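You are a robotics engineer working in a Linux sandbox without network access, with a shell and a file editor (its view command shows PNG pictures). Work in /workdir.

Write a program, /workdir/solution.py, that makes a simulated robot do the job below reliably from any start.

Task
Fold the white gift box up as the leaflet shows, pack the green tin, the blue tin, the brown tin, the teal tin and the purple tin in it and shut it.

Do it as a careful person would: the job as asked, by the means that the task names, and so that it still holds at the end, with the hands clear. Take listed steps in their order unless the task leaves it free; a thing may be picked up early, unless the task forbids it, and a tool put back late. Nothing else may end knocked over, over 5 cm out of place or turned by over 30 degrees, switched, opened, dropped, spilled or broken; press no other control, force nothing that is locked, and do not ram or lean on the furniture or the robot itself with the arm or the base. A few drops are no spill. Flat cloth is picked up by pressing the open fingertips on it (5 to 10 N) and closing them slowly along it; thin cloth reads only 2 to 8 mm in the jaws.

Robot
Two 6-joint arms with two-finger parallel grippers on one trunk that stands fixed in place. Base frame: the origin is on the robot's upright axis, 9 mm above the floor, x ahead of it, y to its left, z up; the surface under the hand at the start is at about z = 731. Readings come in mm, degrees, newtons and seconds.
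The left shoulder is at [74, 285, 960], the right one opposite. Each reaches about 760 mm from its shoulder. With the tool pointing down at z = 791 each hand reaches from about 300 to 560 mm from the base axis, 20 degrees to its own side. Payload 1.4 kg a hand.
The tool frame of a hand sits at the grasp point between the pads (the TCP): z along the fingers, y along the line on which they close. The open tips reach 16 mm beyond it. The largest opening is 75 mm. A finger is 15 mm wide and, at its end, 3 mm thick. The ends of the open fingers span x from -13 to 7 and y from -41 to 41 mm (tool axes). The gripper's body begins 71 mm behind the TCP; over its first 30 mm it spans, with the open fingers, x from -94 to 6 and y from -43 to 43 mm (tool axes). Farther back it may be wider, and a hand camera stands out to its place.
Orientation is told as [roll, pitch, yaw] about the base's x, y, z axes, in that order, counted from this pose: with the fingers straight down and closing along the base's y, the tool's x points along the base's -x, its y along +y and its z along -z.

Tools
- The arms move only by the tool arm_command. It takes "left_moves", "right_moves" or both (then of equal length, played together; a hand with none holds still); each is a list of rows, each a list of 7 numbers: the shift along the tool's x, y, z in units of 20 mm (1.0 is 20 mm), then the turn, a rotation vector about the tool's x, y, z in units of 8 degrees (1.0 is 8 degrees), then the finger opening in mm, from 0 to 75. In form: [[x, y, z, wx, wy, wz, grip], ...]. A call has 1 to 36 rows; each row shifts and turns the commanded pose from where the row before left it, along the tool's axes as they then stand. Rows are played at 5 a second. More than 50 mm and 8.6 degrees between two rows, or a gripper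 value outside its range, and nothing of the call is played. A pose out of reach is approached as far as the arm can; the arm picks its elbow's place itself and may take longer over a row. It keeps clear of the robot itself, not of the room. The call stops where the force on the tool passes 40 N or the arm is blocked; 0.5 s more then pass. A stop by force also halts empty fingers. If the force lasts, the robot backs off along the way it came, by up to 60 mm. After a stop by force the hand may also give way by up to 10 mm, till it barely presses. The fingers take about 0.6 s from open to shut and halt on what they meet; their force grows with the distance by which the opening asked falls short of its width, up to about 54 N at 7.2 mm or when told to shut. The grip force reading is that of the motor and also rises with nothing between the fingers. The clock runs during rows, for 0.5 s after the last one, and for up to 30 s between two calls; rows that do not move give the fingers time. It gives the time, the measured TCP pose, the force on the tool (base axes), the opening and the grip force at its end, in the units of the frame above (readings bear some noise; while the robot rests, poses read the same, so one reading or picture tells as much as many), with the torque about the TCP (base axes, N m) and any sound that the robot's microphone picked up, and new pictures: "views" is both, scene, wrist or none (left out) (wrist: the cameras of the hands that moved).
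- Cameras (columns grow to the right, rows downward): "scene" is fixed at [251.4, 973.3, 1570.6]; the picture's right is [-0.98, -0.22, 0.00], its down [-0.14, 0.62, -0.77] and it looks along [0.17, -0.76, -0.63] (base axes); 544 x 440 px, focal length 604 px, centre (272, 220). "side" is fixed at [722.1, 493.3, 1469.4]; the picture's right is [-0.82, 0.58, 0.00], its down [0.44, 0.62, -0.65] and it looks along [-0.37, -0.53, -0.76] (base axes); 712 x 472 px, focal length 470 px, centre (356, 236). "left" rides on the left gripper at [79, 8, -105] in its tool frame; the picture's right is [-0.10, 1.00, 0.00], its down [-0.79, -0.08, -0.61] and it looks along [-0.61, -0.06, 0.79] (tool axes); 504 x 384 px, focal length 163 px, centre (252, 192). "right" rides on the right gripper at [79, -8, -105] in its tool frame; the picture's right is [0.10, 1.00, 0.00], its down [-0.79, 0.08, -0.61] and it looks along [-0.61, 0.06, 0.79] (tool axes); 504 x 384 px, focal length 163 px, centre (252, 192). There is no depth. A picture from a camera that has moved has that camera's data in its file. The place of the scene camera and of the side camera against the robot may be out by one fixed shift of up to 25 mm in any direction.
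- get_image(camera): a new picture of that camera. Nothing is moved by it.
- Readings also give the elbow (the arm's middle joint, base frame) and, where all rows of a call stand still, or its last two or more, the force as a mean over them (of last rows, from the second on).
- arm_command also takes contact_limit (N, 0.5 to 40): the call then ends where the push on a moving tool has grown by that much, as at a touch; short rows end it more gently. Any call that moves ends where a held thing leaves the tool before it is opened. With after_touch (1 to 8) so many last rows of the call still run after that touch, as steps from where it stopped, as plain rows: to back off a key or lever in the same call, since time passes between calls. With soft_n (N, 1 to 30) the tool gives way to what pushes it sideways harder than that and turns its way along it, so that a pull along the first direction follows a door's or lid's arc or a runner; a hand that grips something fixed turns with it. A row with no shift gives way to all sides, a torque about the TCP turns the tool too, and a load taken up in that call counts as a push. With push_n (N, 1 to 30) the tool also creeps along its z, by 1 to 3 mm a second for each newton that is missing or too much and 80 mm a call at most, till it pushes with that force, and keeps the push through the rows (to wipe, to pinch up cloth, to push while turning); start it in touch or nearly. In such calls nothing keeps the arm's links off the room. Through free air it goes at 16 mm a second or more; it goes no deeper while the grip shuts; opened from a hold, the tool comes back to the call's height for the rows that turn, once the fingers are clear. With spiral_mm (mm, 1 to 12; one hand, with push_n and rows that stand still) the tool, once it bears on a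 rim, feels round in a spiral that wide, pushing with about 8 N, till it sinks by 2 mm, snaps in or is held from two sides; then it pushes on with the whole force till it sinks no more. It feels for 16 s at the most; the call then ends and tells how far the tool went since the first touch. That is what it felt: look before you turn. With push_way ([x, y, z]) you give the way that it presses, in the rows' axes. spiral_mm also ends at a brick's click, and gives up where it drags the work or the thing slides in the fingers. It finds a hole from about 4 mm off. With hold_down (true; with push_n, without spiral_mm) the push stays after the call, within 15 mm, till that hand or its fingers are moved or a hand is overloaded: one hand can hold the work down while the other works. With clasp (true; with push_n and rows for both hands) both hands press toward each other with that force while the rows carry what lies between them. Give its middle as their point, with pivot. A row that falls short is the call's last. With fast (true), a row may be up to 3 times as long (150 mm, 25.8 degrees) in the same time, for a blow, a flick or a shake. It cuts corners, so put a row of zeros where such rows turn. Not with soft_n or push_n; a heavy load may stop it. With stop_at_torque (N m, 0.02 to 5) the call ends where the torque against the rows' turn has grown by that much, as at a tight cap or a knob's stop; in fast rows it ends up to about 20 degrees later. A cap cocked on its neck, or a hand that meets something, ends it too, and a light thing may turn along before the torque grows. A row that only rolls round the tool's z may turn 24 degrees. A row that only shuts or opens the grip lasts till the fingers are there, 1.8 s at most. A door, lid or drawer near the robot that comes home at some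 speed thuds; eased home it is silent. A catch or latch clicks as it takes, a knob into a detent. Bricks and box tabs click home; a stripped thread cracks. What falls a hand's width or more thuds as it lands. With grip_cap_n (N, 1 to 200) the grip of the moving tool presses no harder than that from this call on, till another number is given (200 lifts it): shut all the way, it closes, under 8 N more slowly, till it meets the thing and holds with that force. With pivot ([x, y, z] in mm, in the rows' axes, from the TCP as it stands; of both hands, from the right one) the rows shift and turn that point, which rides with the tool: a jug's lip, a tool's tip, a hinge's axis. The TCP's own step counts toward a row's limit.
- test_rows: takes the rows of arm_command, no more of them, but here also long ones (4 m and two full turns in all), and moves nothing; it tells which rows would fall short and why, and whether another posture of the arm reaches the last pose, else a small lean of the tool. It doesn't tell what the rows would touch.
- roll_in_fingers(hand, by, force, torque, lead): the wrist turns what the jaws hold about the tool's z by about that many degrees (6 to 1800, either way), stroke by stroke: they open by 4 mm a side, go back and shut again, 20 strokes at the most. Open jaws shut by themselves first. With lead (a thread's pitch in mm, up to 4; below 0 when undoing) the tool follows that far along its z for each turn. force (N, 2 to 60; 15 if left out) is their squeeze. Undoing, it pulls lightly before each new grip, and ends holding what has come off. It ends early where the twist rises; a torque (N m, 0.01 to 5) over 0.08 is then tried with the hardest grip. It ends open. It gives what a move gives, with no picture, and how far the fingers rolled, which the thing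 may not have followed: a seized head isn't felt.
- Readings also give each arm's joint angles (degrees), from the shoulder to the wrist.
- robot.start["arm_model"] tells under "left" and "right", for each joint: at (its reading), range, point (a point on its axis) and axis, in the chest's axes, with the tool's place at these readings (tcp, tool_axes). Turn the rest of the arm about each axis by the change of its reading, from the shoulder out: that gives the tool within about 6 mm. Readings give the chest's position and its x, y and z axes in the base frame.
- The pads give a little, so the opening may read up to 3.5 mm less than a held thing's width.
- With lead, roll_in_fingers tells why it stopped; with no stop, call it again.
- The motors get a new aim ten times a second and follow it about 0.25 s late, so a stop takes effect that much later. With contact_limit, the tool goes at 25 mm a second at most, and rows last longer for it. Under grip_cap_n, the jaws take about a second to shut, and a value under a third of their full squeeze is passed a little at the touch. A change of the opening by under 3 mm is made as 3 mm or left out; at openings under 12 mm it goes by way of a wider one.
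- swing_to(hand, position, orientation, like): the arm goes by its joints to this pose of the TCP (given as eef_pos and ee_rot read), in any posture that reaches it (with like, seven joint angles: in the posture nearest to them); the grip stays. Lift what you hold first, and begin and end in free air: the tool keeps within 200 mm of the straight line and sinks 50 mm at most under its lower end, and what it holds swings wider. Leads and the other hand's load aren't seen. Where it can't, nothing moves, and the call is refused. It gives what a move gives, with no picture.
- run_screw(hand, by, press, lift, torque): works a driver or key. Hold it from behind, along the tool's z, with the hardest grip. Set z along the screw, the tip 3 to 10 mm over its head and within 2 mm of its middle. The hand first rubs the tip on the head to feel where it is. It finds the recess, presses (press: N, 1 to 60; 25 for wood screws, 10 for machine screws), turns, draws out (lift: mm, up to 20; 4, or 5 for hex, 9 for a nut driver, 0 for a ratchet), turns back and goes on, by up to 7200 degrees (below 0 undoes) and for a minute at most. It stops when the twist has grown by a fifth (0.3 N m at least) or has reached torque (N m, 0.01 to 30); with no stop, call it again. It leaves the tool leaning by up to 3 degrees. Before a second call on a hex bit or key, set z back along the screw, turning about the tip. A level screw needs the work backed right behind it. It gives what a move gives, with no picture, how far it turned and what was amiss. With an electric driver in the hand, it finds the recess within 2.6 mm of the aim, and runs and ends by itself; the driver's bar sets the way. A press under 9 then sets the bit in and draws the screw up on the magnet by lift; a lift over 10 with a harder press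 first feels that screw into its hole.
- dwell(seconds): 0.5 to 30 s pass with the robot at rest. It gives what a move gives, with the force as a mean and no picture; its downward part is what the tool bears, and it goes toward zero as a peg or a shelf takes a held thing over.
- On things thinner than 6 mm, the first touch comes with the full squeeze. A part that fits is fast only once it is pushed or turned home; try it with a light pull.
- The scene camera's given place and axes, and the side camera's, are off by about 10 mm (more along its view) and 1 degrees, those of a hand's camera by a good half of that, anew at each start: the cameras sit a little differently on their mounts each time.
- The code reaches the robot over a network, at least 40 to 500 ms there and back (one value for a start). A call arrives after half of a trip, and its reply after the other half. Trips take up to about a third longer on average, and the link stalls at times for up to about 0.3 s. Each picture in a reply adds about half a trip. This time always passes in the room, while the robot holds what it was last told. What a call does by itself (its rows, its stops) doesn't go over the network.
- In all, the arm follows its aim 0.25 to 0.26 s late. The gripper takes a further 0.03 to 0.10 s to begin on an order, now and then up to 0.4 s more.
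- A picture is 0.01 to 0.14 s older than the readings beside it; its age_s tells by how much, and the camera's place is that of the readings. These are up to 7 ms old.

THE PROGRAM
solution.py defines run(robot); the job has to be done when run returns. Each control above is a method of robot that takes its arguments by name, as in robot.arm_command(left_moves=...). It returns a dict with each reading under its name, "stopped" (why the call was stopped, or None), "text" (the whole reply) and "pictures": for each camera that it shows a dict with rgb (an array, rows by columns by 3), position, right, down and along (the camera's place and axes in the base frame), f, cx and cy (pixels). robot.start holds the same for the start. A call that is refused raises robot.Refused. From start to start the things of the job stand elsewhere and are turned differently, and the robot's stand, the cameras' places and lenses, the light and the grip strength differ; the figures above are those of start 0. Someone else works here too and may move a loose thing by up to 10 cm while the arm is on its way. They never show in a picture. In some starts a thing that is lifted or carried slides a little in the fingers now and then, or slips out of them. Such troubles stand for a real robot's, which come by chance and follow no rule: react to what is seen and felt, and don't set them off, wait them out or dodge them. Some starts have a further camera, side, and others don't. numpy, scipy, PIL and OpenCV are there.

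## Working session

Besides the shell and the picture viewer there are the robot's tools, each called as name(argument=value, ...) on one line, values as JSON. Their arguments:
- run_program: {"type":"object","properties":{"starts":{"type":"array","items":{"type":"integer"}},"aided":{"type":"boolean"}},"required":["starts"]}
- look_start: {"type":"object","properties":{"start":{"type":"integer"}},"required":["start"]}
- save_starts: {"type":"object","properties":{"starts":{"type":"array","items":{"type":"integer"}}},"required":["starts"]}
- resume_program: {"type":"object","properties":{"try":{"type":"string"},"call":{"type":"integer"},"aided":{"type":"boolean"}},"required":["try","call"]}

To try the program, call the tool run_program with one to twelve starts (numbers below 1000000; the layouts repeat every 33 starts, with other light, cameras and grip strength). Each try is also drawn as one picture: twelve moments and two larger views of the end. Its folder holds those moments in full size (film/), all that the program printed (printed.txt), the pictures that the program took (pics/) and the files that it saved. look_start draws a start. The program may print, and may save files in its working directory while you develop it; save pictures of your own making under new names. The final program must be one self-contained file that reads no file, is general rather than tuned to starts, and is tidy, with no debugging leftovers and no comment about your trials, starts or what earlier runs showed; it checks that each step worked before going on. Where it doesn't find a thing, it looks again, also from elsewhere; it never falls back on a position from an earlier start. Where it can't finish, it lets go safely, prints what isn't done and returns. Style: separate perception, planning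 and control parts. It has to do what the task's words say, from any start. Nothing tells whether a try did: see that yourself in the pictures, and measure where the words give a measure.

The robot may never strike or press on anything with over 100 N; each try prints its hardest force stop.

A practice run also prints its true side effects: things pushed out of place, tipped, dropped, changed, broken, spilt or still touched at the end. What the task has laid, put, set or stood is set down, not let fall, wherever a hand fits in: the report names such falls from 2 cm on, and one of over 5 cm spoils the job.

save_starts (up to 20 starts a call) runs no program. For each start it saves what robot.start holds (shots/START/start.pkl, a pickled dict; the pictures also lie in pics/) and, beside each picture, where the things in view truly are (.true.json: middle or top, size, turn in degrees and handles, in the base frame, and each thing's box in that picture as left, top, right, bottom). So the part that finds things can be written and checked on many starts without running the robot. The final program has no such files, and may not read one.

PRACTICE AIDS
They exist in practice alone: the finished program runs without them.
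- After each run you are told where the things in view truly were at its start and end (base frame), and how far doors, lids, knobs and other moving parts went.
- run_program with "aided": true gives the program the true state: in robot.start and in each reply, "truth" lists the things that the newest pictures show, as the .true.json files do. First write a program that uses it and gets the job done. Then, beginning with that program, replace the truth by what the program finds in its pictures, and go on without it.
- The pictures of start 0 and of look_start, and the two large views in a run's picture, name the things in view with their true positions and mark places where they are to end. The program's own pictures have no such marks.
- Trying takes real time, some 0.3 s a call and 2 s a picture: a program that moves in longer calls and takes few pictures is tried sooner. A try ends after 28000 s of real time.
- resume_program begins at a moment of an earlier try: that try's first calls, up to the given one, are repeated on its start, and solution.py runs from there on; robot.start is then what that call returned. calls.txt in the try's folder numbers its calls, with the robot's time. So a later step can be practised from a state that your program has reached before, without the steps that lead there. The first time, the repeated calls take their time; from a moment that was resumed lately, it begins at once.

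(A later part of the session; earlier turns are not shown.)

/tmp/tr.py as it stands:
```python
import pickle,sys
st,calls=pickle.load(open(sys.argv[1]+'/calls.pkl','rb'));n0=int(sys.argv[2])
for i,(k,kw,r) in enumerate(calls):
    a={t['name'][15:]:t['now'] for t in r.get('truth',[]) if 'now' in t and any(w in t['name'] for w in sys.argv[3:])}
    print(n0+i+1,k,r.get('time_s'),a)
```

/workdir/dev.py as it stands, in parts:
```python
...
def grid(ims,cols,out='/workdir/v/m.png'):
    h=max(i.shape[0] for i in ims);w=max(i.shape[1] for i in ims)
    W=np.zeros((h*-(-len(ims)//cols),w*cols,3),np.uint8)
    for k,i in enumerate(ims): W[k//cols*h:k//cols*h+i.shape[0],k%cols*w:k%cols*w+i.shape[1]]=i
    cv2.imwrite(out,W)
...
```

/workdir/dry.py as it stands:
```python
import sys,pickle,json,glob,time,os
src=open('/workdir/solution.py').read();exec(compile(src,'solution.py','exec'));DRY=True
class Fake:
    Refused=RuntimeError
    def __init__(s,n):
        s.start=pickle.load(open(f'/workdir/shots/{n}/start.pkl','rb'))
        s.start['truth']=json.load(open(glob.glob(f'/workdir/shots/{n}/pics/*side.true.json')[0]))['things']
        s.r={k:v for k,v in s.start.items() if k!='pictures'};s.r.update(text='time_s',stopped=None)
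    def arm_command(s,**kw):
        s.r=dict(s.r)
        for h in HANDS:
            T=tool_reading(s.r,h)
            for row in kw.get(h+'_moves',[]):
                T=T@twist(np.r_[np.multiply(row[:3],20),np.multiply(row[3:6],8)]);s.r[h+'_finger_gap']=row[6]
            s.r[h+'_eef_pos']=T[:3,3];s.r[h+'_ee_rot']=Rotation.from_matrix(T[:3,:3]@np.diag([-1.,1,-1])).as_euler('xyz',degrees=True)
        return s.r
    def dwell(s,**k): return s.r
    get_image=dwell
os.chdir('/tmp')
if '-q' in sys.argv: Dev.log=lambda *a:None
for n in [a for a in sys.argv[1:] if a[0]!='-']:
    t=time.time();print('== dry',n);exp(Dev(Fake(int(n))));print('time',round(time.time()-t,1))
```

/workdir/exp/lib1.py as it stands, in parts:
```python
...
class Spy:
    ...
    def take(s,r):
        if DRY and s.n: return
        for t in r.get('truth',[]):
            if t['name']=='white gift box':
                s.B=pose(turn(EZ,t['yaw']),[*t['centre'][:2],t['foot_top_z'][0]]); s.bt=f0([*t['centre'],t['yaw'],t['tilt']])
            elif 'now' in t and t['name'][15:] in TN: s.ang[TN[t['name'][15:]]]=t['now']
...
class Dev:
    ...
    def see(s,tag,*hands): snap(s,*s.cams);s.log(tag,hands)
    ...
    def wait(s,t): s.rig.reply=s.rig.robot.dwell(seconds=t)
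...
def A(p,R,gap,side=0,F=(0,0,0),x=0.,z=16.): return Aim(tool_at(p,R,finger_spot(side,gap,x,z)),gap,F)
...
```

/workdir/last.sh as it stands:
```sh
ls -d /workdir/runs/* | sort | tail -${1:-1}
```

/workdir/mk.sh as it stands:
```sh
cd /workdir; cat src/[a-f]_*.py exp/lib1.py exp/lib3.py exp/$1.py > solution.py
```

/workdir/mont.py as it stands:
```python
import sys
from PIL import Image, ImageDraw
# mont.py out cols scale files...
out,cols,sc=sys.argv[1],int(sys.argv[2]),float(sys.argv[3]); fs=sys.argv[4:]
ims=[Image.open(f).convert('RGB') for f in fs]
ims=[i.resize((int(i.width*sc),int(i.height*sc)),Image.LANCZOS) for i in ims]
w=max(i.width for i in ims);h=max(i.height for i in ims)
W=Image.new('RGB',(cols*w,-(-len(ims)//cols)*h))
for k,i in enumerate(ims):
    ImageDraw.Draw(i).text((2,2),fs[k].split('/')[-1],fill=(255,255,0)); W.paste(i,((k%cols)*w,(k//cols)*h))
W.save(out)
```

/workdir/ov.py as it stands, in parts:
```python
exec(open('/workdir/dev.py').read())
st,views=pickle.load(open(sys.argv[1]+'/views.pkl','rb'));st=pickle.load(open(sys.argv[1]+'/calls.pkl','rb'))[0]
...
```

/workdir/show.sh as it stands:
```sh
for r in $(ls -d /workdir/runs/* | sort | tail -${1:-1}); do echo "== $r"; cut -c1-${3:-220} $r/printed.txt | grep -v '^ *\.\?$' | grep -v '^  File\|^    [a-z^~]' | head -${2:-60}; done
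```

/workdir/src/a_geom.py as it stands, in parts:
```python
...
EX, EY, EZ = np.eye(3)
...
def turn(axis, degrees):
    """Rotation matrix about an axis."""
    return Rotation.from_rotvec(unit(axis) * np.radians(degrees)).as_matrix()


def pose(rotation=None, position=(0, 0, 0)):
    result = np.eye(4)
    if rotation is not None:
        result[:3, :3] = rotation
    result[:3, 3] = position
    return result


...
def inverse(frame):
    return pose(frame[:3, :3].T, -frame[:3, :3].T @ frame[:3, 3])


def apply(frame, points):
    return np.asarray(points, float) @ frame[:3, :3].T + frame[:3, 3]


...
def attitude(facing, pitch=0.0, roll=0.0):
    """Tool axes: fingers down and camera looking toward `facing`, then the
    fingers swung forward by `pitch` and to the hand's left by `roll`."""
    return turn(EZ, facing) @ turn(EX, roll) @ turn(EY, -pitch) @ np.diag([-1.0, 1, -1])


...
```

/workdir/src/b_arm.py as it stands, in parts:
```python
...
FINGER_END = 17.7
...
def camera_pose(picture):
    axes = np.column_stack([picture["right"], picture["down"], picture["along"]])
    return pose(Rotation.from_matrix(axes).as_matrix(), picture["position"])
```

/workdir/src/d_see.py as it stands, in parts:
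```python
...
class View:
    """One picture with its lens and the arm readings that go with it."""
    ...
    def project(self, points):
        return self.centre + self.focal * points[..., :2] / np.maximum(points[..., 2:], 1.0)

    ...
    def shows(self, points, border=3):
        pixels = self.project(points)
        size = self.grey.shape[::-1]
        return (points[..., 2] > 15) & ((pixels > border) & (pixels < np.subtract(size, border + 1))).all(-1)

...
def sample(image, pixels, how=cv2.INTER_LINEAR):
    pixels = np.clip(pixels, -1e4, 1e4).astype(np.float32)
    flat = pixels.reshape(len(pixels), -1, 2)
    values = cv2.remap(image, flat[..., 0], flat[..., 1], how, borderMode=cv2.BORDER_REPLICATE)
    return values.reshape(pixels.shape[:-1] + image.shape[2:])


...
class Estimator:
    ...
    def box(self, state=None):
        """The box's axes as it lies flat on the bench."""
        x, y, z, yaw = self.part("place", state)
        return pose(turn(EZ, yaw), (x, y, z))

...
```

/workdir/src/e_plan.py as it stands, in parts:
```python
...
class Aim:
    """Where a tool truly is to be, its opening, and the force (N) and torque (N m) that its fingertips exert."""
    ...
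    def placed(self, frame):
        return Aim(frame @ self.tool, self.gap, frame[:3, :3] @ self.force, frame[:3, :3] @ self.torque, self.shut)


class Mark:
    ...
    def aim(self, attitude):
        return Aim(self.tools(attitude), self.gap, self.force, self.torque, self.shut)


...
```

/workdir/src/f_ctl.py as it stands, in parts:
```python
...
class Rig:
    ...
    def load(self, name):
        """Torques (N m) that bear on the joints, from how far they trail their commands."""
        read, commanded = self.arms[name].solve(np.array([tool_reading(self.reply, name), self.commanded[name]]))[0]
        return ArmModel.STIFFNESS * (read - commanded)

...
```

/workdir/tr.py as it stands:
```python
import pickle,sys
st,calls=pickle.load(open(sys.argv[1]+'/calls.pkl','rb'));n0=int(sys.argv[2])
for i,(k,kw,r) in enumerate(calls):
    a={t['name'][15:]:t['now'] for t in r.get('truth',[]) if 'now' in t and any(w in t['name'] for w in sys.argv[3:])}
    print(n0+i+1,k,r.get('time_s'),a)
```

View /workdir/v/m.png

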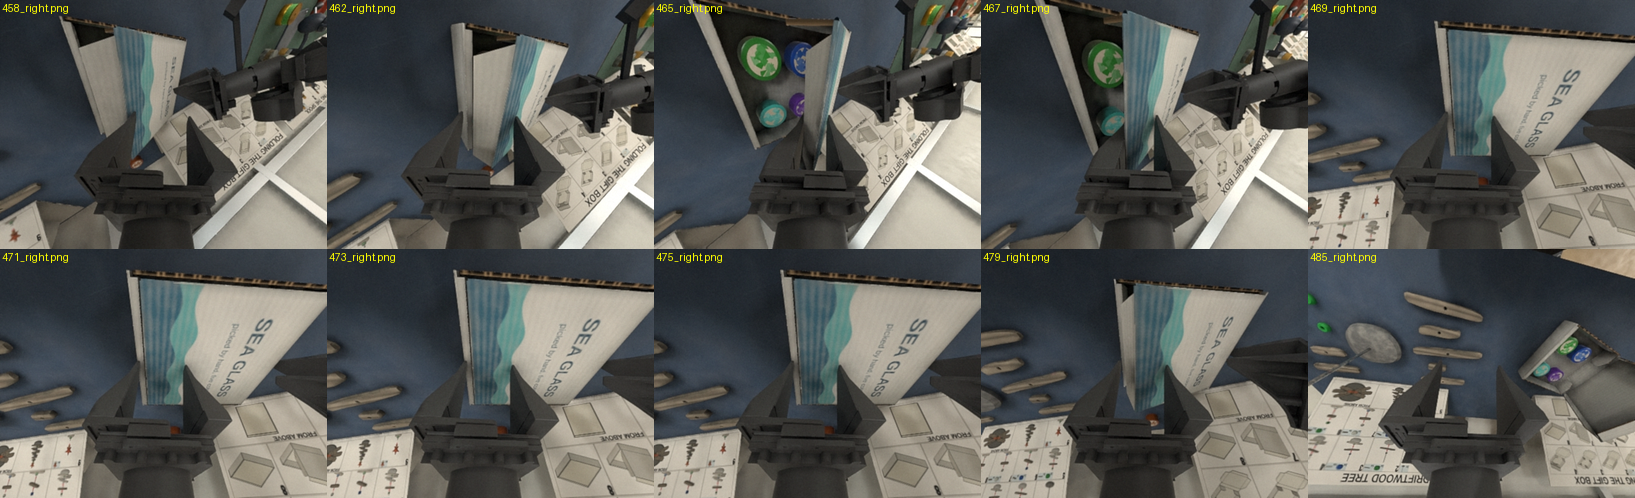

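```bash
cd /workdir && python3 tr.py runs/061_start5 383 'lid' 'back wall' | sed -n '15,40p' | cut -c1-170; cat > exp/e29.py <<'E'
RESUME=('061_start5','pressed')
def exp(d):
    d.cams=('right',);R=attitude(0)
    def go(tag,*rs): d.side['right']=1;d.go('',stride=8,right=[A((0,y,z),R,g,1,(0,0,-F),-1,FINGER_END) for y,z,g,F in rs]);d.see(tag,'right');print('    ',d.spy.ang['lid'],d.spy.ang['back'],d.spy.ang['flap'])
    go('up',(-60,46,60,0),(-60,54,60,0))
    go('shut',(-85,54,0,0))
    for F in (1,3,6,12): go('press',(-85,46,0,F))
    d.wait(10)
    go('off',(-85,46,0,0),(-85,60,0,0))
E
./mk.sh e29; python3 dry.py -q 5 | tail -1
```

```text
398 get_image None {'lid flap': 71.4, 'back wall': 90.6, 'lid': 71.3, 'left lid wing': 92.7}
399 arm_command 1015.1 {'lid flap': 135.7, 'back wall': 88.3, 'lid': 55.6, 'right lid wing': 92.8, 'left lid wing': 92.7}
400 arm_command 1016.7 {'lid flap': 141.2, 'back wall': 88.6, 'lid': 55.2, 'right lid wing': 92.8, 'left lid wing': 92.7}
401 get_image None {'lid flap': 141.2, 'back wall': 88.6, 'lid': 55.2, 'right lid wing': 92.8, 'left lid wing': 92.7}
402 arm_command 1018.4 {'lid flap': 151.8, 'back wall': 89.0, 'lid': 70.8, 'right lid wing': 92.8, 'left lid wing': 92.7}
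403 get_image None {'lid flap': 151.8, 'back wall': 89.0, 'lid': 70.8, 'right lid wing': 92.8, 'left lid wing': 92.7}
404 arm_command 1021.1 {'back wall': 90.6, 'lid flap': 91.5, 'lid': 88.6, 'left lid wing': 92.7}
405 get_image None {'back wall': 90.6, 'lid flap': 91.5, 'lid': 88.6, 'left lid wing': 92.7}
406 arm_command 1022.2 {'back wall': 90.6, 'lid flap': 91.4, 'lid': 88.7, 'left lid wing': 92.7}
407 get_image None {'back wall': 90.6, 'lid flap': 91.4, 'lid': 88.7, 'left lid wing': 92.7}
408 arm_command 1023.4 {'back wall': 90.6, 'lid flap': 91.4, 'lid': 88.8, 'left lid wing': 92.7}
409 get_image None {'back wall': 90.6, 'lid flap': 91.4, 'lid': 88.8, 'left lid wing': 92.7}
410 arm_command 1024.5 {'back wall': 90.6, 'lid flap': 91.3, 'lid': 88.9, 'left lid wing': 92.7}
411 get_image None {'back wall': 90.6, 'lid flap': 91.3, 'lid': 88.9, 'left lid wing': 92.7}
412 dwell 1035.3 {'back wall': 90.6, 'lid flap': 91.3, 'lid': 88.9, 'left lid wing': 92.7}
413 arm_command 1037.4 {'lid flap': 84.2, 'back wall': 84.3, 'lid': 73.5, 'left lid wing': 92.7}
414 get_image None {'lid flap': 84.2, 'back wall': 84.3, 'lid': 73.5, 'left lid wing': 92.7}
415 arm_command 1038.8 {'lid flap': 84.2, 'back wall': 84.3, 'lid': 73.5, 'left lid wing': 92.7}
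416 arm_command 1043.1 {'lid flap': 84.2, 'lid': 73.5, 'left lid wing': 92.7, 'right lid wing': 92.8}
417 arm_command 1051.1 {}
418 arm_command 1052.8 {}
419 dwell 1073.5 {}
420 get_image None {}
time 0.0
```

resume_program(try="061_start5", call=412, aided=true)

```text
start 5: the program ran to its end; ended at 1056 s after 15 calls; force stops 0; side effects: glass box back is still touched; picture: runs/062_start5/film.png
truly, at the start (base frame, mm): white gift box middle [378.0, 47.0, 739.0], turned -2.0 degrees; tin middle [264.0, -175.0, 750.0], turned 125.0 degrees; white gift box inside top [378.0, 49.0, 740.0], turned -2.0 degrees; tin middle [385.0, -234.0, 750.0], turned 14.0 degrees; tin middle [685.0, -129.0, 750.0], turned 140.0 degrees; tin middle [490.0, -208.0, 750.0], turned -169.0 degrees; tin middle [610.0, -216.0, 750.0], turned -102.0 degrees; white gift box left side middle [265.0, 51.0, 739.0], turned to 0.0 degrees (shut 90.0, open 0.0); white gift box left front ear middle [262.0, -69.0, 739.0], turned to 0.0 degrees (shut 90.0, open 0.0); white gift box left back ear middle [269.0, 169.0, 739.0], turned to 0.0 degrees (shut 90.0, open 0.0); white gift box front wall middle [375.0, -71.0, 739.0], turned to -0.0 degrees (shut 90.0, open 0.0); white gift box inner wall middle [373.0, -120.0, 739.0], turned to 0.0 degrees (shut 90.0, open 0.0); white gift box wall top middle [374.0, -96.0, 739.0], turned to 0.0 degrees (shut 90.0, open 0.0); white gift box back wall middle [382.0, 166.0, 739.0], turned to -0.0 degrees (shut 90.0, open 0.0); white gift box right side middle [491.0, 44.0, 739.0], turned to 0.0 degrees (shut 90.0, open 0.0); driftwood stick middle [289.0, -392.0, 746.0], turned -97.0 degrees
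truly, at the end (base frame, mm): white gift box middle [408.0, -9.0, 739.0], turned -20.0 degrees; tin middle [347.0, -41.0, 753.0], turned 126.0 degrees; white gift box inside top [408.0, -7.0, 740.0], turned -20.0 degrees; tin middle [371.0, 20.0, 753.0], turned 16.0 degrees; tin middle [685.0, -129.0, 750.0], turned 140.0 degrees; tin middle [434.0, -72.0, 753.0], turned -168.0 degrees; tin middle [456.0, -9.0, 753.0], turned -99.0 degrees; white gift box wall top middle [376.0, -97.0, 782.0], turned to 79.8 degrees (shut 90.0, open 0.0); white gift box back wall middle [441.0, 83.0, 760.0], turned to 87.0 degrees (shut 90.0, open 0.0); white gift box lid flap middle [378.0, -89.0, 765.0], turned to 86.8 degrees (shut 90.0, open 0.0); white gift box inner wall middle [377.0, -93.0, 762.0], turned to 99.1 degrees (shut 90.0, open 0.0); white gift box front wall middle [375.0, -100.0, 760.0], turned to 89.4 degrees (shut 90.0, open 0.0); white gift box left back ear middle [376.0, 102.0, 760.0], turned to 89.3 degrees (shut 90.0, open 0.0); white gift box right back ear middle [503.0, 56.0, 760.0], turned to 89.3 degrees (shut 90.0, open 0.0); white gift box lid middle [410.0, -2.0, 782.0], turned to 92.7 degrees (shut 90.0, open 0.0); white gift box left lid wing middle [328.0, 24.0, 765.0], turned to 92.6 degrees (shut 90.0, open 0.0)
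truly, parts that move: white gift box left side turns from 90 (shut) to 0 (open) degrees: 0 at the start, 0 to 88.5 on the way, 88.5 at the end; white gift box left front ear turns from 90 (shut) to 0 (open) degrees: 0 at the start, 0 to 89.5 on the way, 89.5 at the end; white gift box left back ear turns from 90 (shut) to 0 (open) degrees: 0 at the start, 0 to 90.4 on the way, 89.3 at the end; white gift box front wall turns from 90 (shut) to 0 (open) degrees: -0 at the start, -0 to 89.4 on the way, 89.4 at the end; white gift box inner wall turns from 90 (shut) to 0 (open) degrees: 0 at the start, 0 to 99.1 on the way, 99.1 at the end; white gift box wall top turns from 90 (shut) to 0 (open) degrees: 0 at the start, 0 to 79.9 on the way, 79.8 at the end; white gift box back wall turns from 90 (shut) to 0 (open) degrees: -0 at the start, -0 to 90.6 on the way, 87 at the end; white gift box right side turns from 90 (shut) to 0 (open) degrees: 0 at the start, 0 to 88.6 on the way, 88.6 at the end
                                                                                                                                                                                                                                                                                                                                                                                                                                                                                                                                                                                                                                                                                                                                                                                                                                                                                                                                                                                                                                                                                                                                                                                                                                                                                                                                                                                                                                            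                                                                                                                                                                                                                                                                                                                                                                                                                                                                                                                                                                                                                                                                                                                                                                                                                                                                                                                                                                                                                                                                                                                                                      .
```

```bash
cd /workdir && ./show.sh 1 70 250
```

```text
== /workdir/runs/062_start5
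414 up | r aim[-1 -60 54] at[-1 -59 52] F[-0 0 -1] g60.1/1 [403 -20 739 -19 0] back=89
     88.5 89.0 90.8
416 shut | r aim[-1 -85 54] at[-1 -90 53] F[0 -1 -1] g0.0/42 [408 -9 739 -20 0] back=87 lid=91 flap=88
     91.0 86.9 87.9
418 press | r aim[-1 -85 46] at[-1 -90 45] F[0 -1 2] g0.0/42 [408 -9 739 -20 0] lid=93 flap=86
     93.3 87.3 86.3
420 press | r aim[-1 -85 46] at[-2 -91 40] F[0 -0 2] g0.0/42 [408 -9 739 -20 0] 
     94.1 87.9 85.7
422 press | r aim[-1 -85 46] at[-1 -91 40] F[0 -1 5] g0.0/42 [408 -9 739 -20 0] 
     94.2 87.9 85.6
424 press | r aim[-1 -85 46] at[-1 -91 41] F[0 -0 11] g0.0/42 [408 -9 739 -20 0] 
     94.2 87.9 85.6
427 off | r aim[-1 -85 60] at[-1 -87 59] F[0 -0 -3] g0.0/42 [408 -9 739 -20 0] 
     92.7 87.0 86.8
```

```bash
cd /workdir && cat >> exp/e29.py <<'E'
    go('off',(-85,100,0,0))
    a=d.rig.aim['left'].placed(inverse(d.E.box()))
    for k in (10,20,40): d.go('',stride=8,left=[Aim(pose(None,(0,k,k/2))@a.tool,a.gap)]);go('B',(-85,100,0,0))
    for k in range(3): d.wait(30);go('wait',(-85,100,0,0))
E
./mk.sh e29; python3 dry.py -q 5 | tail -1; python3 - <<'E'
import pickle
for r in ('061','062'):
    st,c=pickle.load(open(f'/workdir/runs/{r}_start5/calls.pkl','rb'))
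    print(set(k for _,_,x in c for k in x if not k.startswith(('left','right'))))
print([t for t in c[-1][2]['truth'] if 'lid' in t['name']])
E
```

```text
time 0.1
{'stopped', 'stopped in row 8 (right hand)', 'truth', 'taken', 'chest position', 'time_s', 'text', 'chest axes'}
{'stopped', 'truth', 'taken', 'chest position', 'time_s', 'text', 'chest axes'}
[{'name': 'white gift box lid flap', 'centre': [378.0, -89.0, 765.0], 'handles': [[378.0, -90.0, 756.0]], 'moves': 'turns', 'axis': [0.94, -0.34, 0.0], 'pivot': [379.0, -88.0, 782.0], 'now': 86.8, 'shut_open': [90.0, 0.0]}, {'name': 'white gift box lid', 'centre': [410.0, -2.0, 782.0], 'moves': 'turns', 'axis': [0.94, -0.34, 0.0], 'pivot': [441.0, 84.0, 782.0], 'now': 92.7, 'shut_open': [90.0, 0.0]}, {'name': 'white gift box left lid wing', 'centre': [328.0, 24.0, 765.0], 'handles': [[325.0, 15.0, 755.0]], 'moves': 'turns', 'axis': [-0.34, -0.94, 0.0], 'pivot': [328.0, 27.0, 782.0], 'now': 92.6, 'shut_open': [90.0, 0.0]}]
```

resume_program(try="061_start5", call=412, aided=true)

```text
start 5: the program ran to its end; ended at 1160 s after 35 calls; force stops 0; side effects: none; picture: runs/063_start5/film.png
truly, at the start (base frame, mm): white gift box middle [378.0, 47.0, 739.0], turned -2.0 degrees; tin middle [264.0, -175.0, 750.0], turned 125.0 degrees; white gift box inside top [378.0, 49.0, 740.0], turned -2.0 degrees; tin middle [385.0, -234.0, 750.0], turned 14.0 degrees; tin middle [685.0, -129.0, 750.0], turned 140.0 degrees; tin middle [490.0, -208.0, 750.0], turned -169.0 degrees; tin middle [610.0, -216.0, 750.0], turned -102.0 degrees; white gift box left side middle [265.0, 51.0, 739.0], turned to 0.0 degrees (shut 90.0, open 0.0); white gift box left front ear middle [262.0, -69.0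, 739.0], turned to 0.0 degrees (shut 90.0, open 0.0); white gift box left back ear middle [269.0, 169.0, 739.0], turned to 0.0 degrees (shut 90.0, open 0.0); white gift box front wall middle [375.0, -71.0, 739.0], turned to -0.0 degrees (shut 90.0, open 0.0); white gift box inner wall middle [373.0, -120.0, 739.0], turned to 0.0 degrees (shut 90.0, open 0.0); white gift box wall top middle [374.0, -96.0, 739.0], turned to 0.0 degrees (shut 90.0, open 0.0); white gift box back wall middle [382.0, 166.0, 739.0], turned to -0.0 degrees (shut 90.0, open 0.0); white gift box right side middle [491.0, 44.0, 739.0], turned to 0.0 degrees (shut 90.0, open 0.0); driftwood stick middle [289.0, -392.0, 746.0], turned -97.0 degrees
truly, at the end (base frame, mm): white gift box middle [408.0, -9.0, 739.0], turned -20.0 degrees; white gift box inside top [408.0, -7.0, 740.0], turned -20.0 degrees; tin middle [685.0, -129.0, 750.0], turned 140.0 degrees; white gift box back wall middle [441.0, 83.0, 760.0], turned to 87.0 degrees (shut 90.0, open 0.0); white gift box wall top middle [375.0, -97.0, 782.0], turned to 79.8 degrees (shut 90.0, open 0.0); white gift box lid flap middle [378.0, -89.0, 765.0], turned to 86.7 degrees (shut 90.0, open 0.0); white gift box inner wall middle [377.0, -93.0, 762.0], turned to 99.1 degrees (shut 90.0, open 0.0); white gift box front wall middle [374.0, -100.0, 760.0], turned to 89.4 degrees (shut 90.0, open 0.0); white gift box left back ear middle [377.0, 102.0, 760.0], turned to 89.3 degrees (shut 90.0, open 0.0); white gift box lid middle [410.0, -2.0, 782.0], turned to 92.7 degrees (shut 90.0, open 0.0); white gift box left lid wing middle [328.0, 25.0, 765.0], turned to 92.6 degrees (shut 90.0, open 0.0); white gift box left side middle [322.0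, 23.0, 760.0], turned to 89.5 degrees (shut 90.0, open 0.0); white gift box right side middle [494.0, -41.0, 760.0], turned to 89.5 degrees (shut 90.0, open 0.0); leaflet middle [673.0, 189.0, 870.0], turned -90.0 degrees; driftwood stick middle [409.0, -390.0, 746.0], turned -92.0 degrees; driftwood stick middle [289.0, -392.0, 746.0], turned -97.0 degrees
truly, parts that move: white gift box left side turns from 90 (shut) to 0 (open) degrees: 0 at the start, 0 to 89.5 on the way, 89.5 at the end; white gift box left front ear turns from 90 (shut) to 0 (open) degrees: 0 at the start, 0 to 89.5 on the way, 89.5 at the end; white gift box left back ear turns from 90 (shut) to 0 (open) degrees: 0 at the start, 0 to 90.5 on the way, 89.3 at the end; white gift box front wall turns from 90 (shut) to 0 (open) degrees: -0 at the start, -0 to 89.4 on the way, 89.4 at the end; white gift box inner wall turns from 90 (shut) to 0 (open) degrees: 0 at the start, 0 to 99.1 on the way, 99.1 at the end; white gift box wall top turns from 90 (shut) to 0 (open) degrees: 0 at the start, 0 to 79.9 on the way, 79.8 at the end; white gift box back wall turns from 90 (shut) to 0 (open) degrees: -0 at the start, -0 to 90.6 on the way, 87 at the end; white gift box right side turns from 90 (shut) to 0 (open) degrees: 0 at the start, 0 to 89.5 on the way, 89.5 at the end
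                                                                                                                                                                                                                                                                                                                                                                                                                                                                                                                                                                                                                                                                                                                                                                                                                                                                                                                                                                                                                                                                                                                                                                                                                                                                                                                                                                                                                                                                                                                                                                                                                                                                                                                                                                                                                                                                                                                                                                                                                                                                                                                                                                                                                                                                                                                                                                                                                                                                                                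                                                                                                  .
```

```bash
cd /workdir && ./show.sh 1 70 150 | tail -17 | grep -v aim; python3 mont.py v/m.png 3 1 $(ls $(./last.sh)/pics/*right.png | sed -n '6p;8p;$p')
```

```text
     94.1 87.9 85.7
     92.7 87.1 86.7
     92.7 87.0 86.7
     92.7 87.0 86.7
     92.7 87.0 86.7
     92.7 87.0 86.7
     92.7 87.0 86.7
     92.7 87.0 86.7
     92.7 87.0 86.7
```

View /workdir/v/m.png

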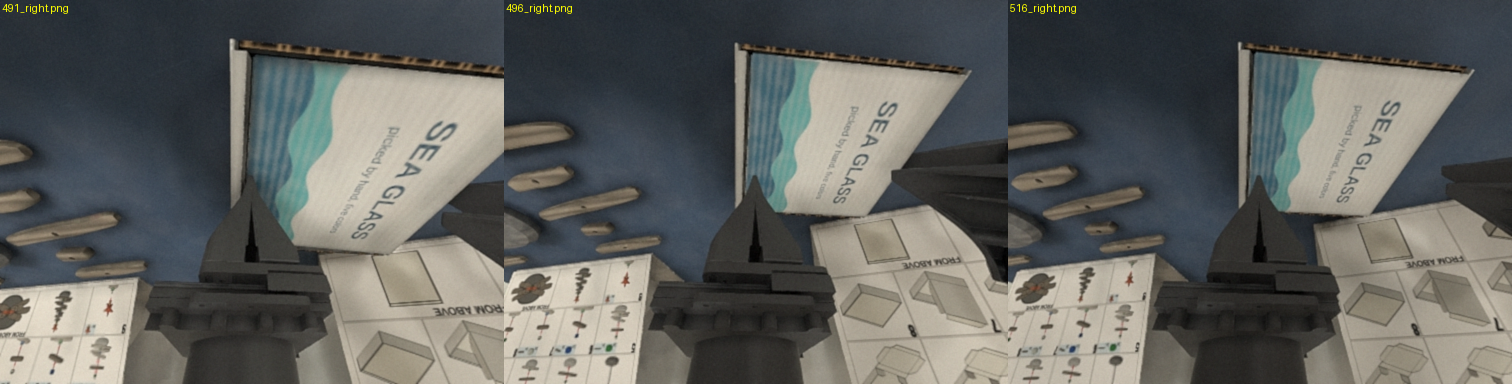

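```bash
cd /workdir && cp exp/lib3.py data/lib3_working.py; ls data; python3 - <<'E'
import json,glob,pickle,numpy as np
for n in range(32):
    T={}
    for f in glob.glob(f'shots/{n}/pics/*.true.json'):
        for t in json.load(open(f))['things']:
            if 'centre' in t: T[(t['name'],tuple(t['centre']))]=t
    b=[t for t in T.values() if t['name']=='white gift box'][0]
    lf=[t for t in T.values() if t['name']=='leaflet']
    st=pickle.load(open(f'shots/{n}/start.pkl','rb'))
    print(n,[int(x) for x in b['centre'][:2]],int(b['yaw']),'S' if 'side' in st['pictures'] else '-','tins',sorted((int(t['centre'][0]),int(t['centre'][1])) for t in T.values() if t['name']=='tin'),'lf',[(int(t['centre'][0]),int(t['centre'][1]),int(t['yaw']+90)) for t in lf])
E
```

```text
cal0.pkl
cal13.pkl
cal5.pkl
fit.pkl
lib3_working.py
press_17.pkl
press_20.pkl
probes.pkl
0 [331, 12] -9 S tins [(223, -230), (330, -234), (407, -241), (471, -162), (578, -256)] lf []
1 [359, 98] -25 S tins [(253, -122), (361, -276), (434, -183), (504, -196), (656, -226)] lf []
2 [355, 39] -1 S tins [(262, -205), (436, -219), (545, -143), (559, -45), (643, -70)] lf []
3 [254, 113] 38 S tins [(412, -196), (441, -297), (475, -26), (626, -59), (657, 33)] lf []
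4 [376, 1] 25 S tins [(236, -230), (363, -233), (501, -232), (592, -115), (664, -98)] lf []
5 [378, 47] -2 S tins [(264, -175), (385, -234), (490, -208), (610, -216), (685, -129)] lf []
6 [488, 249] 15 S tins [(343, -88), (358, 40), (484, 0), (615, 11), (710, 64)] lf []
7 [283, 291] 39 S tins [(454, 31), (514, 105), (548, 229), (654, 425), (673, 274)] lf []
8 [515, -77] -19 S tins [(321, -196), (435, -387), (563, -368), (713, -382), (772, -270)] lf []
9 [447, 173] -11 S tins [(331, -97), (488, -83), (561, -165), (692, -84), (702, 26)] lf []
10 [461, 123] 27 S tins [(315, -189), (347, -70), (550, -112), (627, -91), (710, -118)] lf []
11 [278, 198] 47 S tins [(305, -89), (494, -30), (566, 89), (669, 128), (715, 22)] lf [(527, 378, 34)]
12 [357, 147] -24 S tins [(239, -73), (447, -189), (507, -73), (594, -212), (602, -115)] lf []
13 [396, 85] 10 S tins [(368, -167), (479, -140), (497, -228), (593, -221), (617, -100)] lf []
14 [323, 41] 13 S tins [(298, -249), (445, -188), (472, -290), (549, -232), (611, -139)] lf []
15 [464, 189] 3 S tins [(369, -190), (488, -169), (514, -67), (660, -47), (726, -231)] lf []
16 [502, -14] 19 S tins [(344, -284), (357, -185), (595, -255), (758, -302), (759, -172)] lf []
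17 [397, 7] 1 S tins [(219, -108), (282, -220), (533, -191), (543, -335), (643, -173)] lf []
18 [395, 252] 4 S tins [(391, 9), (486, -40), (583, 112), (629, 29), (697, 105)] lf []
19 [509, -41] 22 S tins [(351, -211), (459, -263), (477, -361), (617, -304), (708, -220)] lf []
20 [362, 14] 16 S tins [(213, -246), (291, -235), (401, -287), (499, -232), (599, -340)] lf []
21 [487, -22] -10 S tins [(285, -341), (329, -237), (434, -314), (584, -299), (688, -346)] lf []
22 [322, 139] 1 S tins [(240, -118), (351, -114), (485, -83), (555, 6), (601, -118)] lf []
23 [328, 74] -9 S tins [(213, -191), (335, -203), (414, -175), (486, -252), (506, -147)] lf []
24 [386, 190] -6 S tins [(285, -100), (389, -99), (528, -27), (540, -121), (654, -36)] lf []
25 [487, 22] -2 S tins [(285, -89), (337, -190), (594, -215), (686, -282), (739, -100)] lf []
26 [373, 61] 10 S tins [(234, -116), (285, -208), (514, -149), (622, -65), (666, -208)] lf []
27 [392, 181] 9 S tins [(378, -111), (478, -60), (598, 41), (672, -25), (723, 113)] lf []
28 [487, 117] -6 S tins [(332, -198), (359, -109), (483, -131), (641, -176), (730, -72)] lf []
29 [452, 29] 8 S tins [(315, -244), (433, -254), (532, -213), (617, -150), (749, -161)] lf []
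30 [332, 172] 26 S tins [(326, -238), (424, -148), (572, -30), (678, 99), (700, 0)] lf []
31 [416, 241] 38 S tins [(328, -68), (335, 24), (428, -57), (664, 49), (675, 181)] lf []
```

```bash
cd /workdir && cat > top.py <<'E'
exec(open('/workdir/dev.py').read())
def truth(n):
    T={}
    for f in glob.glob(f'/workdir/shots/{n}/pics/*.true.json'):
        for t in json.load(open(f))['things']:
            if 'centre' in t: T[(t['name'],tuple(t['centre']))]=t
    return list(T.values())
def topview(pic,z,k=.3,X=(100,950),Y=(-650,750)):
    xs=np.arange(X[1],X[0],-1/k);ys=np.arange(Y[1],Y[0],-1/k);P=np.stack([*np.meshgrid(xs,ys,indexing='ij'),np.full((len(xs),len(ys)),z)],-1)
    c=apply(inverse(camera_pose(pic)),P);uv=c[...,:2]/np.maximum(c[...,2:],1)*pic['f']+(pic['cx']-.5,pic['cy']-.5)
    I=cv2.remap(np.asarray(pic['rgb'])[...,::-1].copy(),uv[...,0].astype('f4'),uv[...,1].astype('f4'),cv2.INTER_LINEAR)
    return (255*(I/255.)**.75).astype('u1'),lambda p:(int((Y[1]-p[1])*k),int((X[1]-p[0])*k))
if __name__=='__main__':
    ims=[]
    for n in map(int,sys.argv[2:]):
        st=pickle.load(open(f'/workdir/shots/{n}/start.pkl','rb'));T=truth(n);b=[t for t in T if t['name']=='white gift box'][0]
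        I,px=topview(st['pictures'][sys.argv[1]],b['foot_top_z'][0])
        for t in T:
            if 'gift' not in t['name']: cv2.circle(I,px(t['centre']),3,(0,255,0) if t['name']=='tin' else (0,0,255),-1)
        for s in (1,-1): cv2.circle(I,px((60,300*s)),int(535*.3),(0,255,255),1)
        cv2.putText(I,str(n),(3,15),0,.6,(0,255,255),2);ims.append(I)
    grid(ims,4)
E
python3 top.py side $(seq 0 15); cp v/m.png v/m2.png; python3 top.py side $(seq 16 31)
```

```text
(no output)
```

View /workdir/v/m2.png

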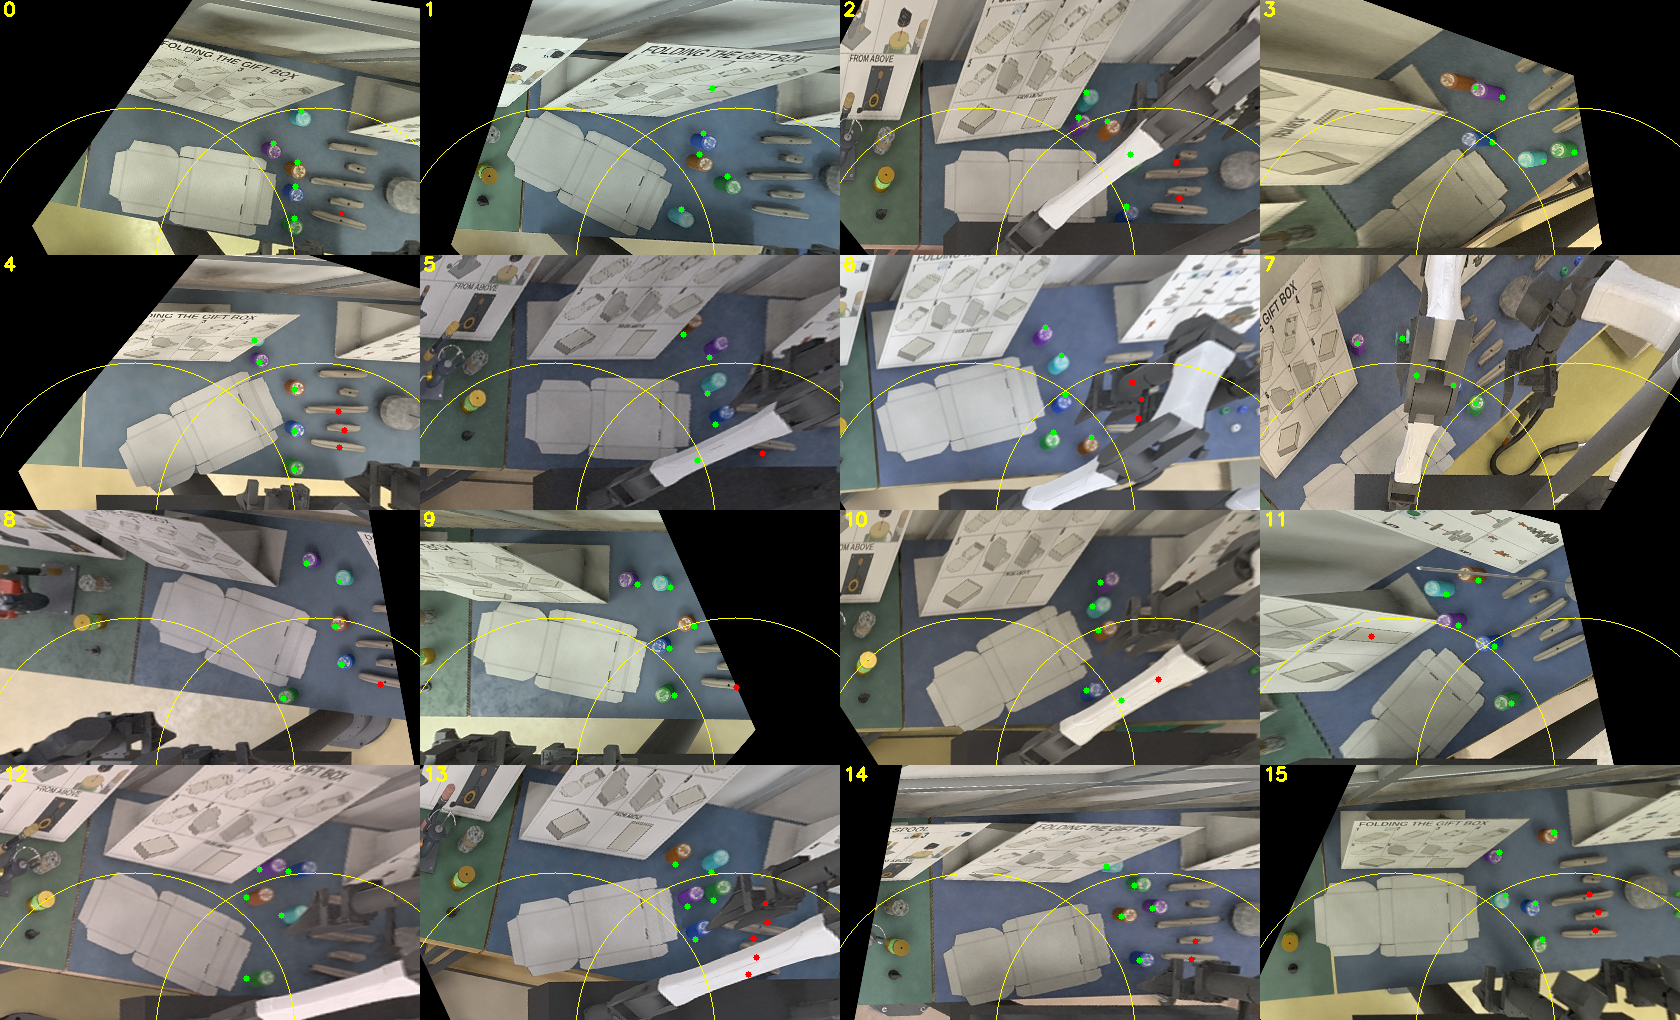

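View /workdir/v/m.png

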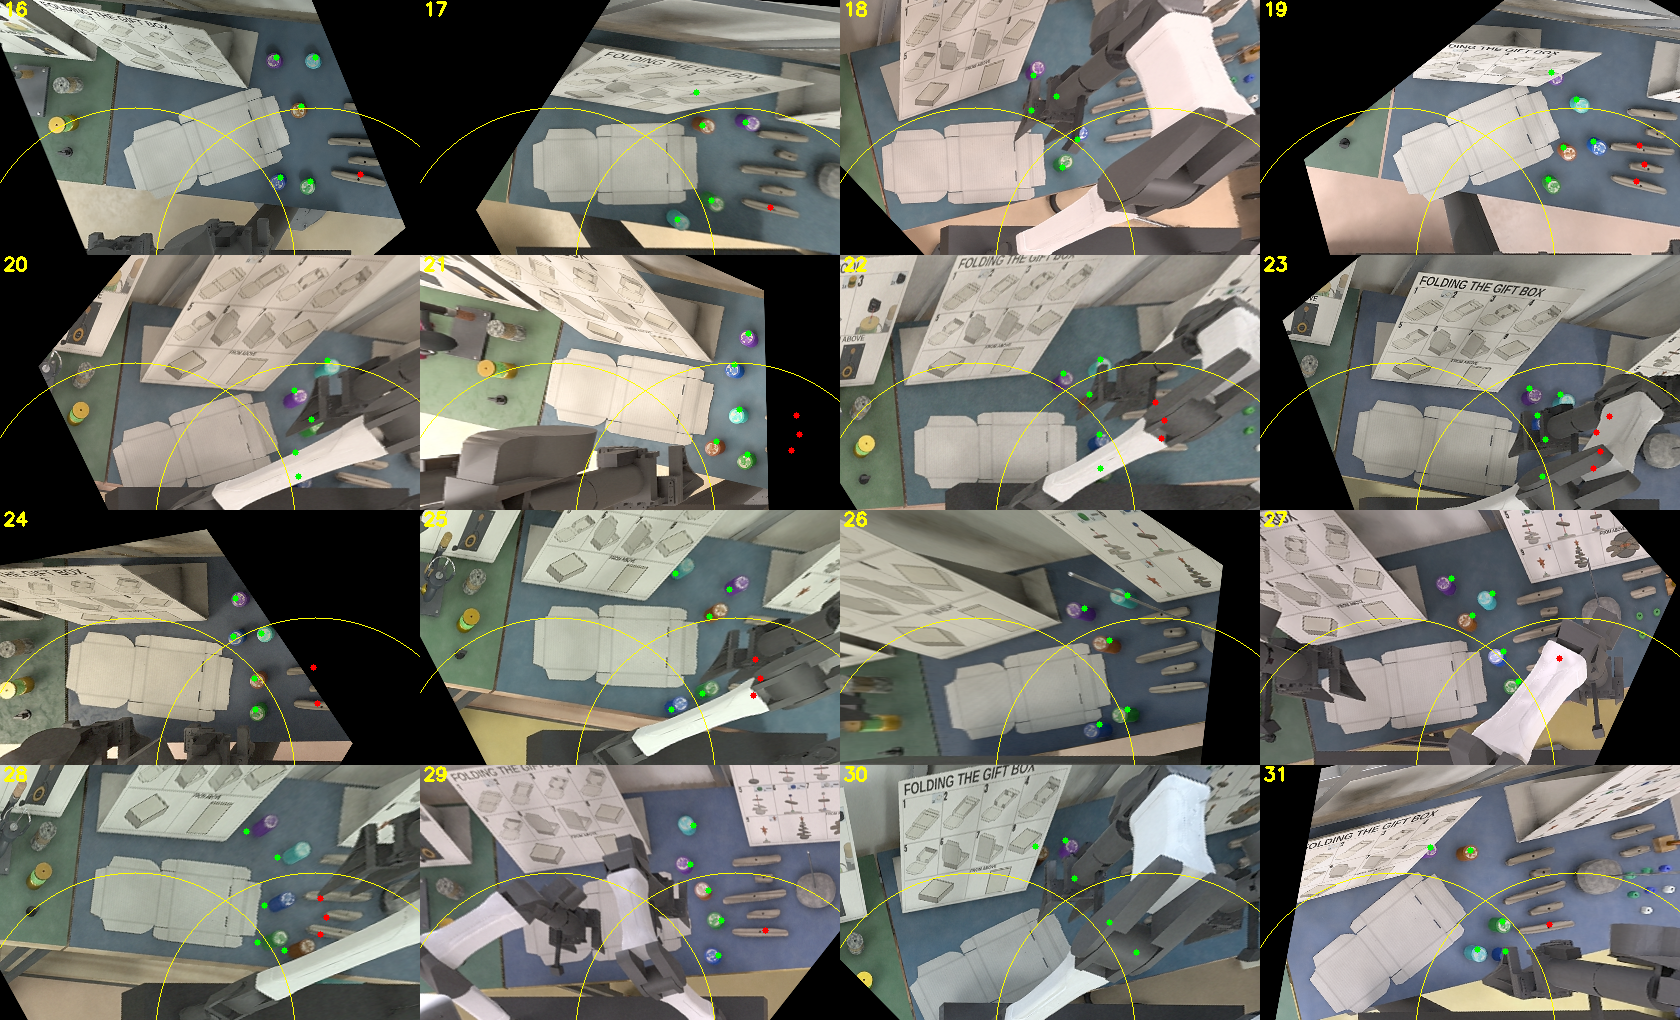

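```bash
cd /workdir && cat > /tmp/a.py <<'E'
__name__='x';exec(open('/workdir/top.py').read())
ims=[]
for n in range(32):
    st=pickle.load(open(f'/workdir/shots/{n}/start.pkl','rb'));T=truth(n);b=[t for t in T if t['name']=='white gift box'][0]
    B=pose(turn(EZ,b['yaw']),[*b['centre'][:2],b['foot_top_z'][0]]);o=f'{n:2d}'
    for c,pic in st['pictures'].items():
        v=View(c,pic,None,None);f=v.rgb.astype('f4');bl=(f[...,2]-f[...,0])/(f[...,2]+f[...,0]+10)
        for P in ([(x,y,3) for x in range(-70,71,10) for y in range(-130,300,10)],[(x,y,0) for x in (-165,-155,155,165) for y in range(-130,300,5)]):
            p=apply(inverse(v.stated)@B,P);p=p[v.shows(p)]
            o+=f' {100*np.median(sample(bl,v.project(p))):3.0f}/{np.median(sample(v.grey,v.project(p))):3.0f}' if len(p)>10 else '    -   '
        o+=' |'
        if n in (3,7,21,28): ims+=[cv2.resize(np.vstack([v.rgb[...,::-1],cv2.applyColorMap(np.clip(128+bl*350,0,255).astype('u1'),cv2.COLORMAP_JET)]),(300,440))]
    if n%2: print(o)
print(list(st['pictures']))
grid(ims[:12],6)
E
python3 /tmp/a.py
```

```text
 1  -7/158  14/ 69 |  -5/150  16/ 72 |  -0/148   3/ 72 |   0/147  20/ 69 |
 3 -10/ 96   0/ 50 | -12/ 92   7/ 55 | -10/106   7/ 63 | -15/ 79 -11/ 57 |
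 5  -8/168  10/ 61 |  -6/155  11/ 53 |  -4/139  13/ 45 |  -0/111   4/ 43 |
 7  -4/128   6/ 69 |  -4/135  -2/ 89 |  -6/140  12/ 70 |  -9/157   3/ 64 |
 9  -7/169  12/ 65 |  -5/156  13/ 59 |  -2/180  14/ 73 |  -3/182  11/ 78 |
11  -1/108  22/ 69 |  -9/116  -4/ 70 |  -5/128  19/ 61 |  -6/100  19/ 58 |
13  -9/157  14/ 57 |  -7/144  16/ 53 |  -2/153  -2/154 |  -2/149   8/ 53 |
15  -8/148   9/ 60 |  -7/152  -8/139 |  -5/178  10/ 71 |  -7/147   9/ 69 |
17 -10/154  10/ 63 |  -6/167  12/ 61 |  -6/170  13/ 59 |  -4/158  13/ 60 |
19  -8/193   9/ 81 |  -8/172  -7/173 |   1/164  16/ 64 |  -3/206  14/ 86 |
21 -11/190  -9/147 |  -3/200   0/ 92 |  -6/252   9/124 |  -9/228  -8/125 |
23  -8/159   2/ 82 |  -6/176  10/ 88 |  -2/142   2/ 74 |  -5/141  12/ 56 |
25  -3/181  15/ 72 |  -9/196   7/ 87 |  -1/175  15/ 77 |  -4/176  15/ 69 |
27  -7/153  11/ 48 |  -7/149   6/ 47 |  -6/159   9/ 56 |  -5/163  12/ 51 |
29  -8/178  13/ 72 |  -7/165  17/ 62 |  -6/184  15/ 71 |  -3/ 87  14/ 61 |
31  -5/187  14/ 83 |  -8/217   2/116 |  -4/179  15/ 87 |  -3/184  17/ 87 |
['scene', 'right', 'left', 'side']
```

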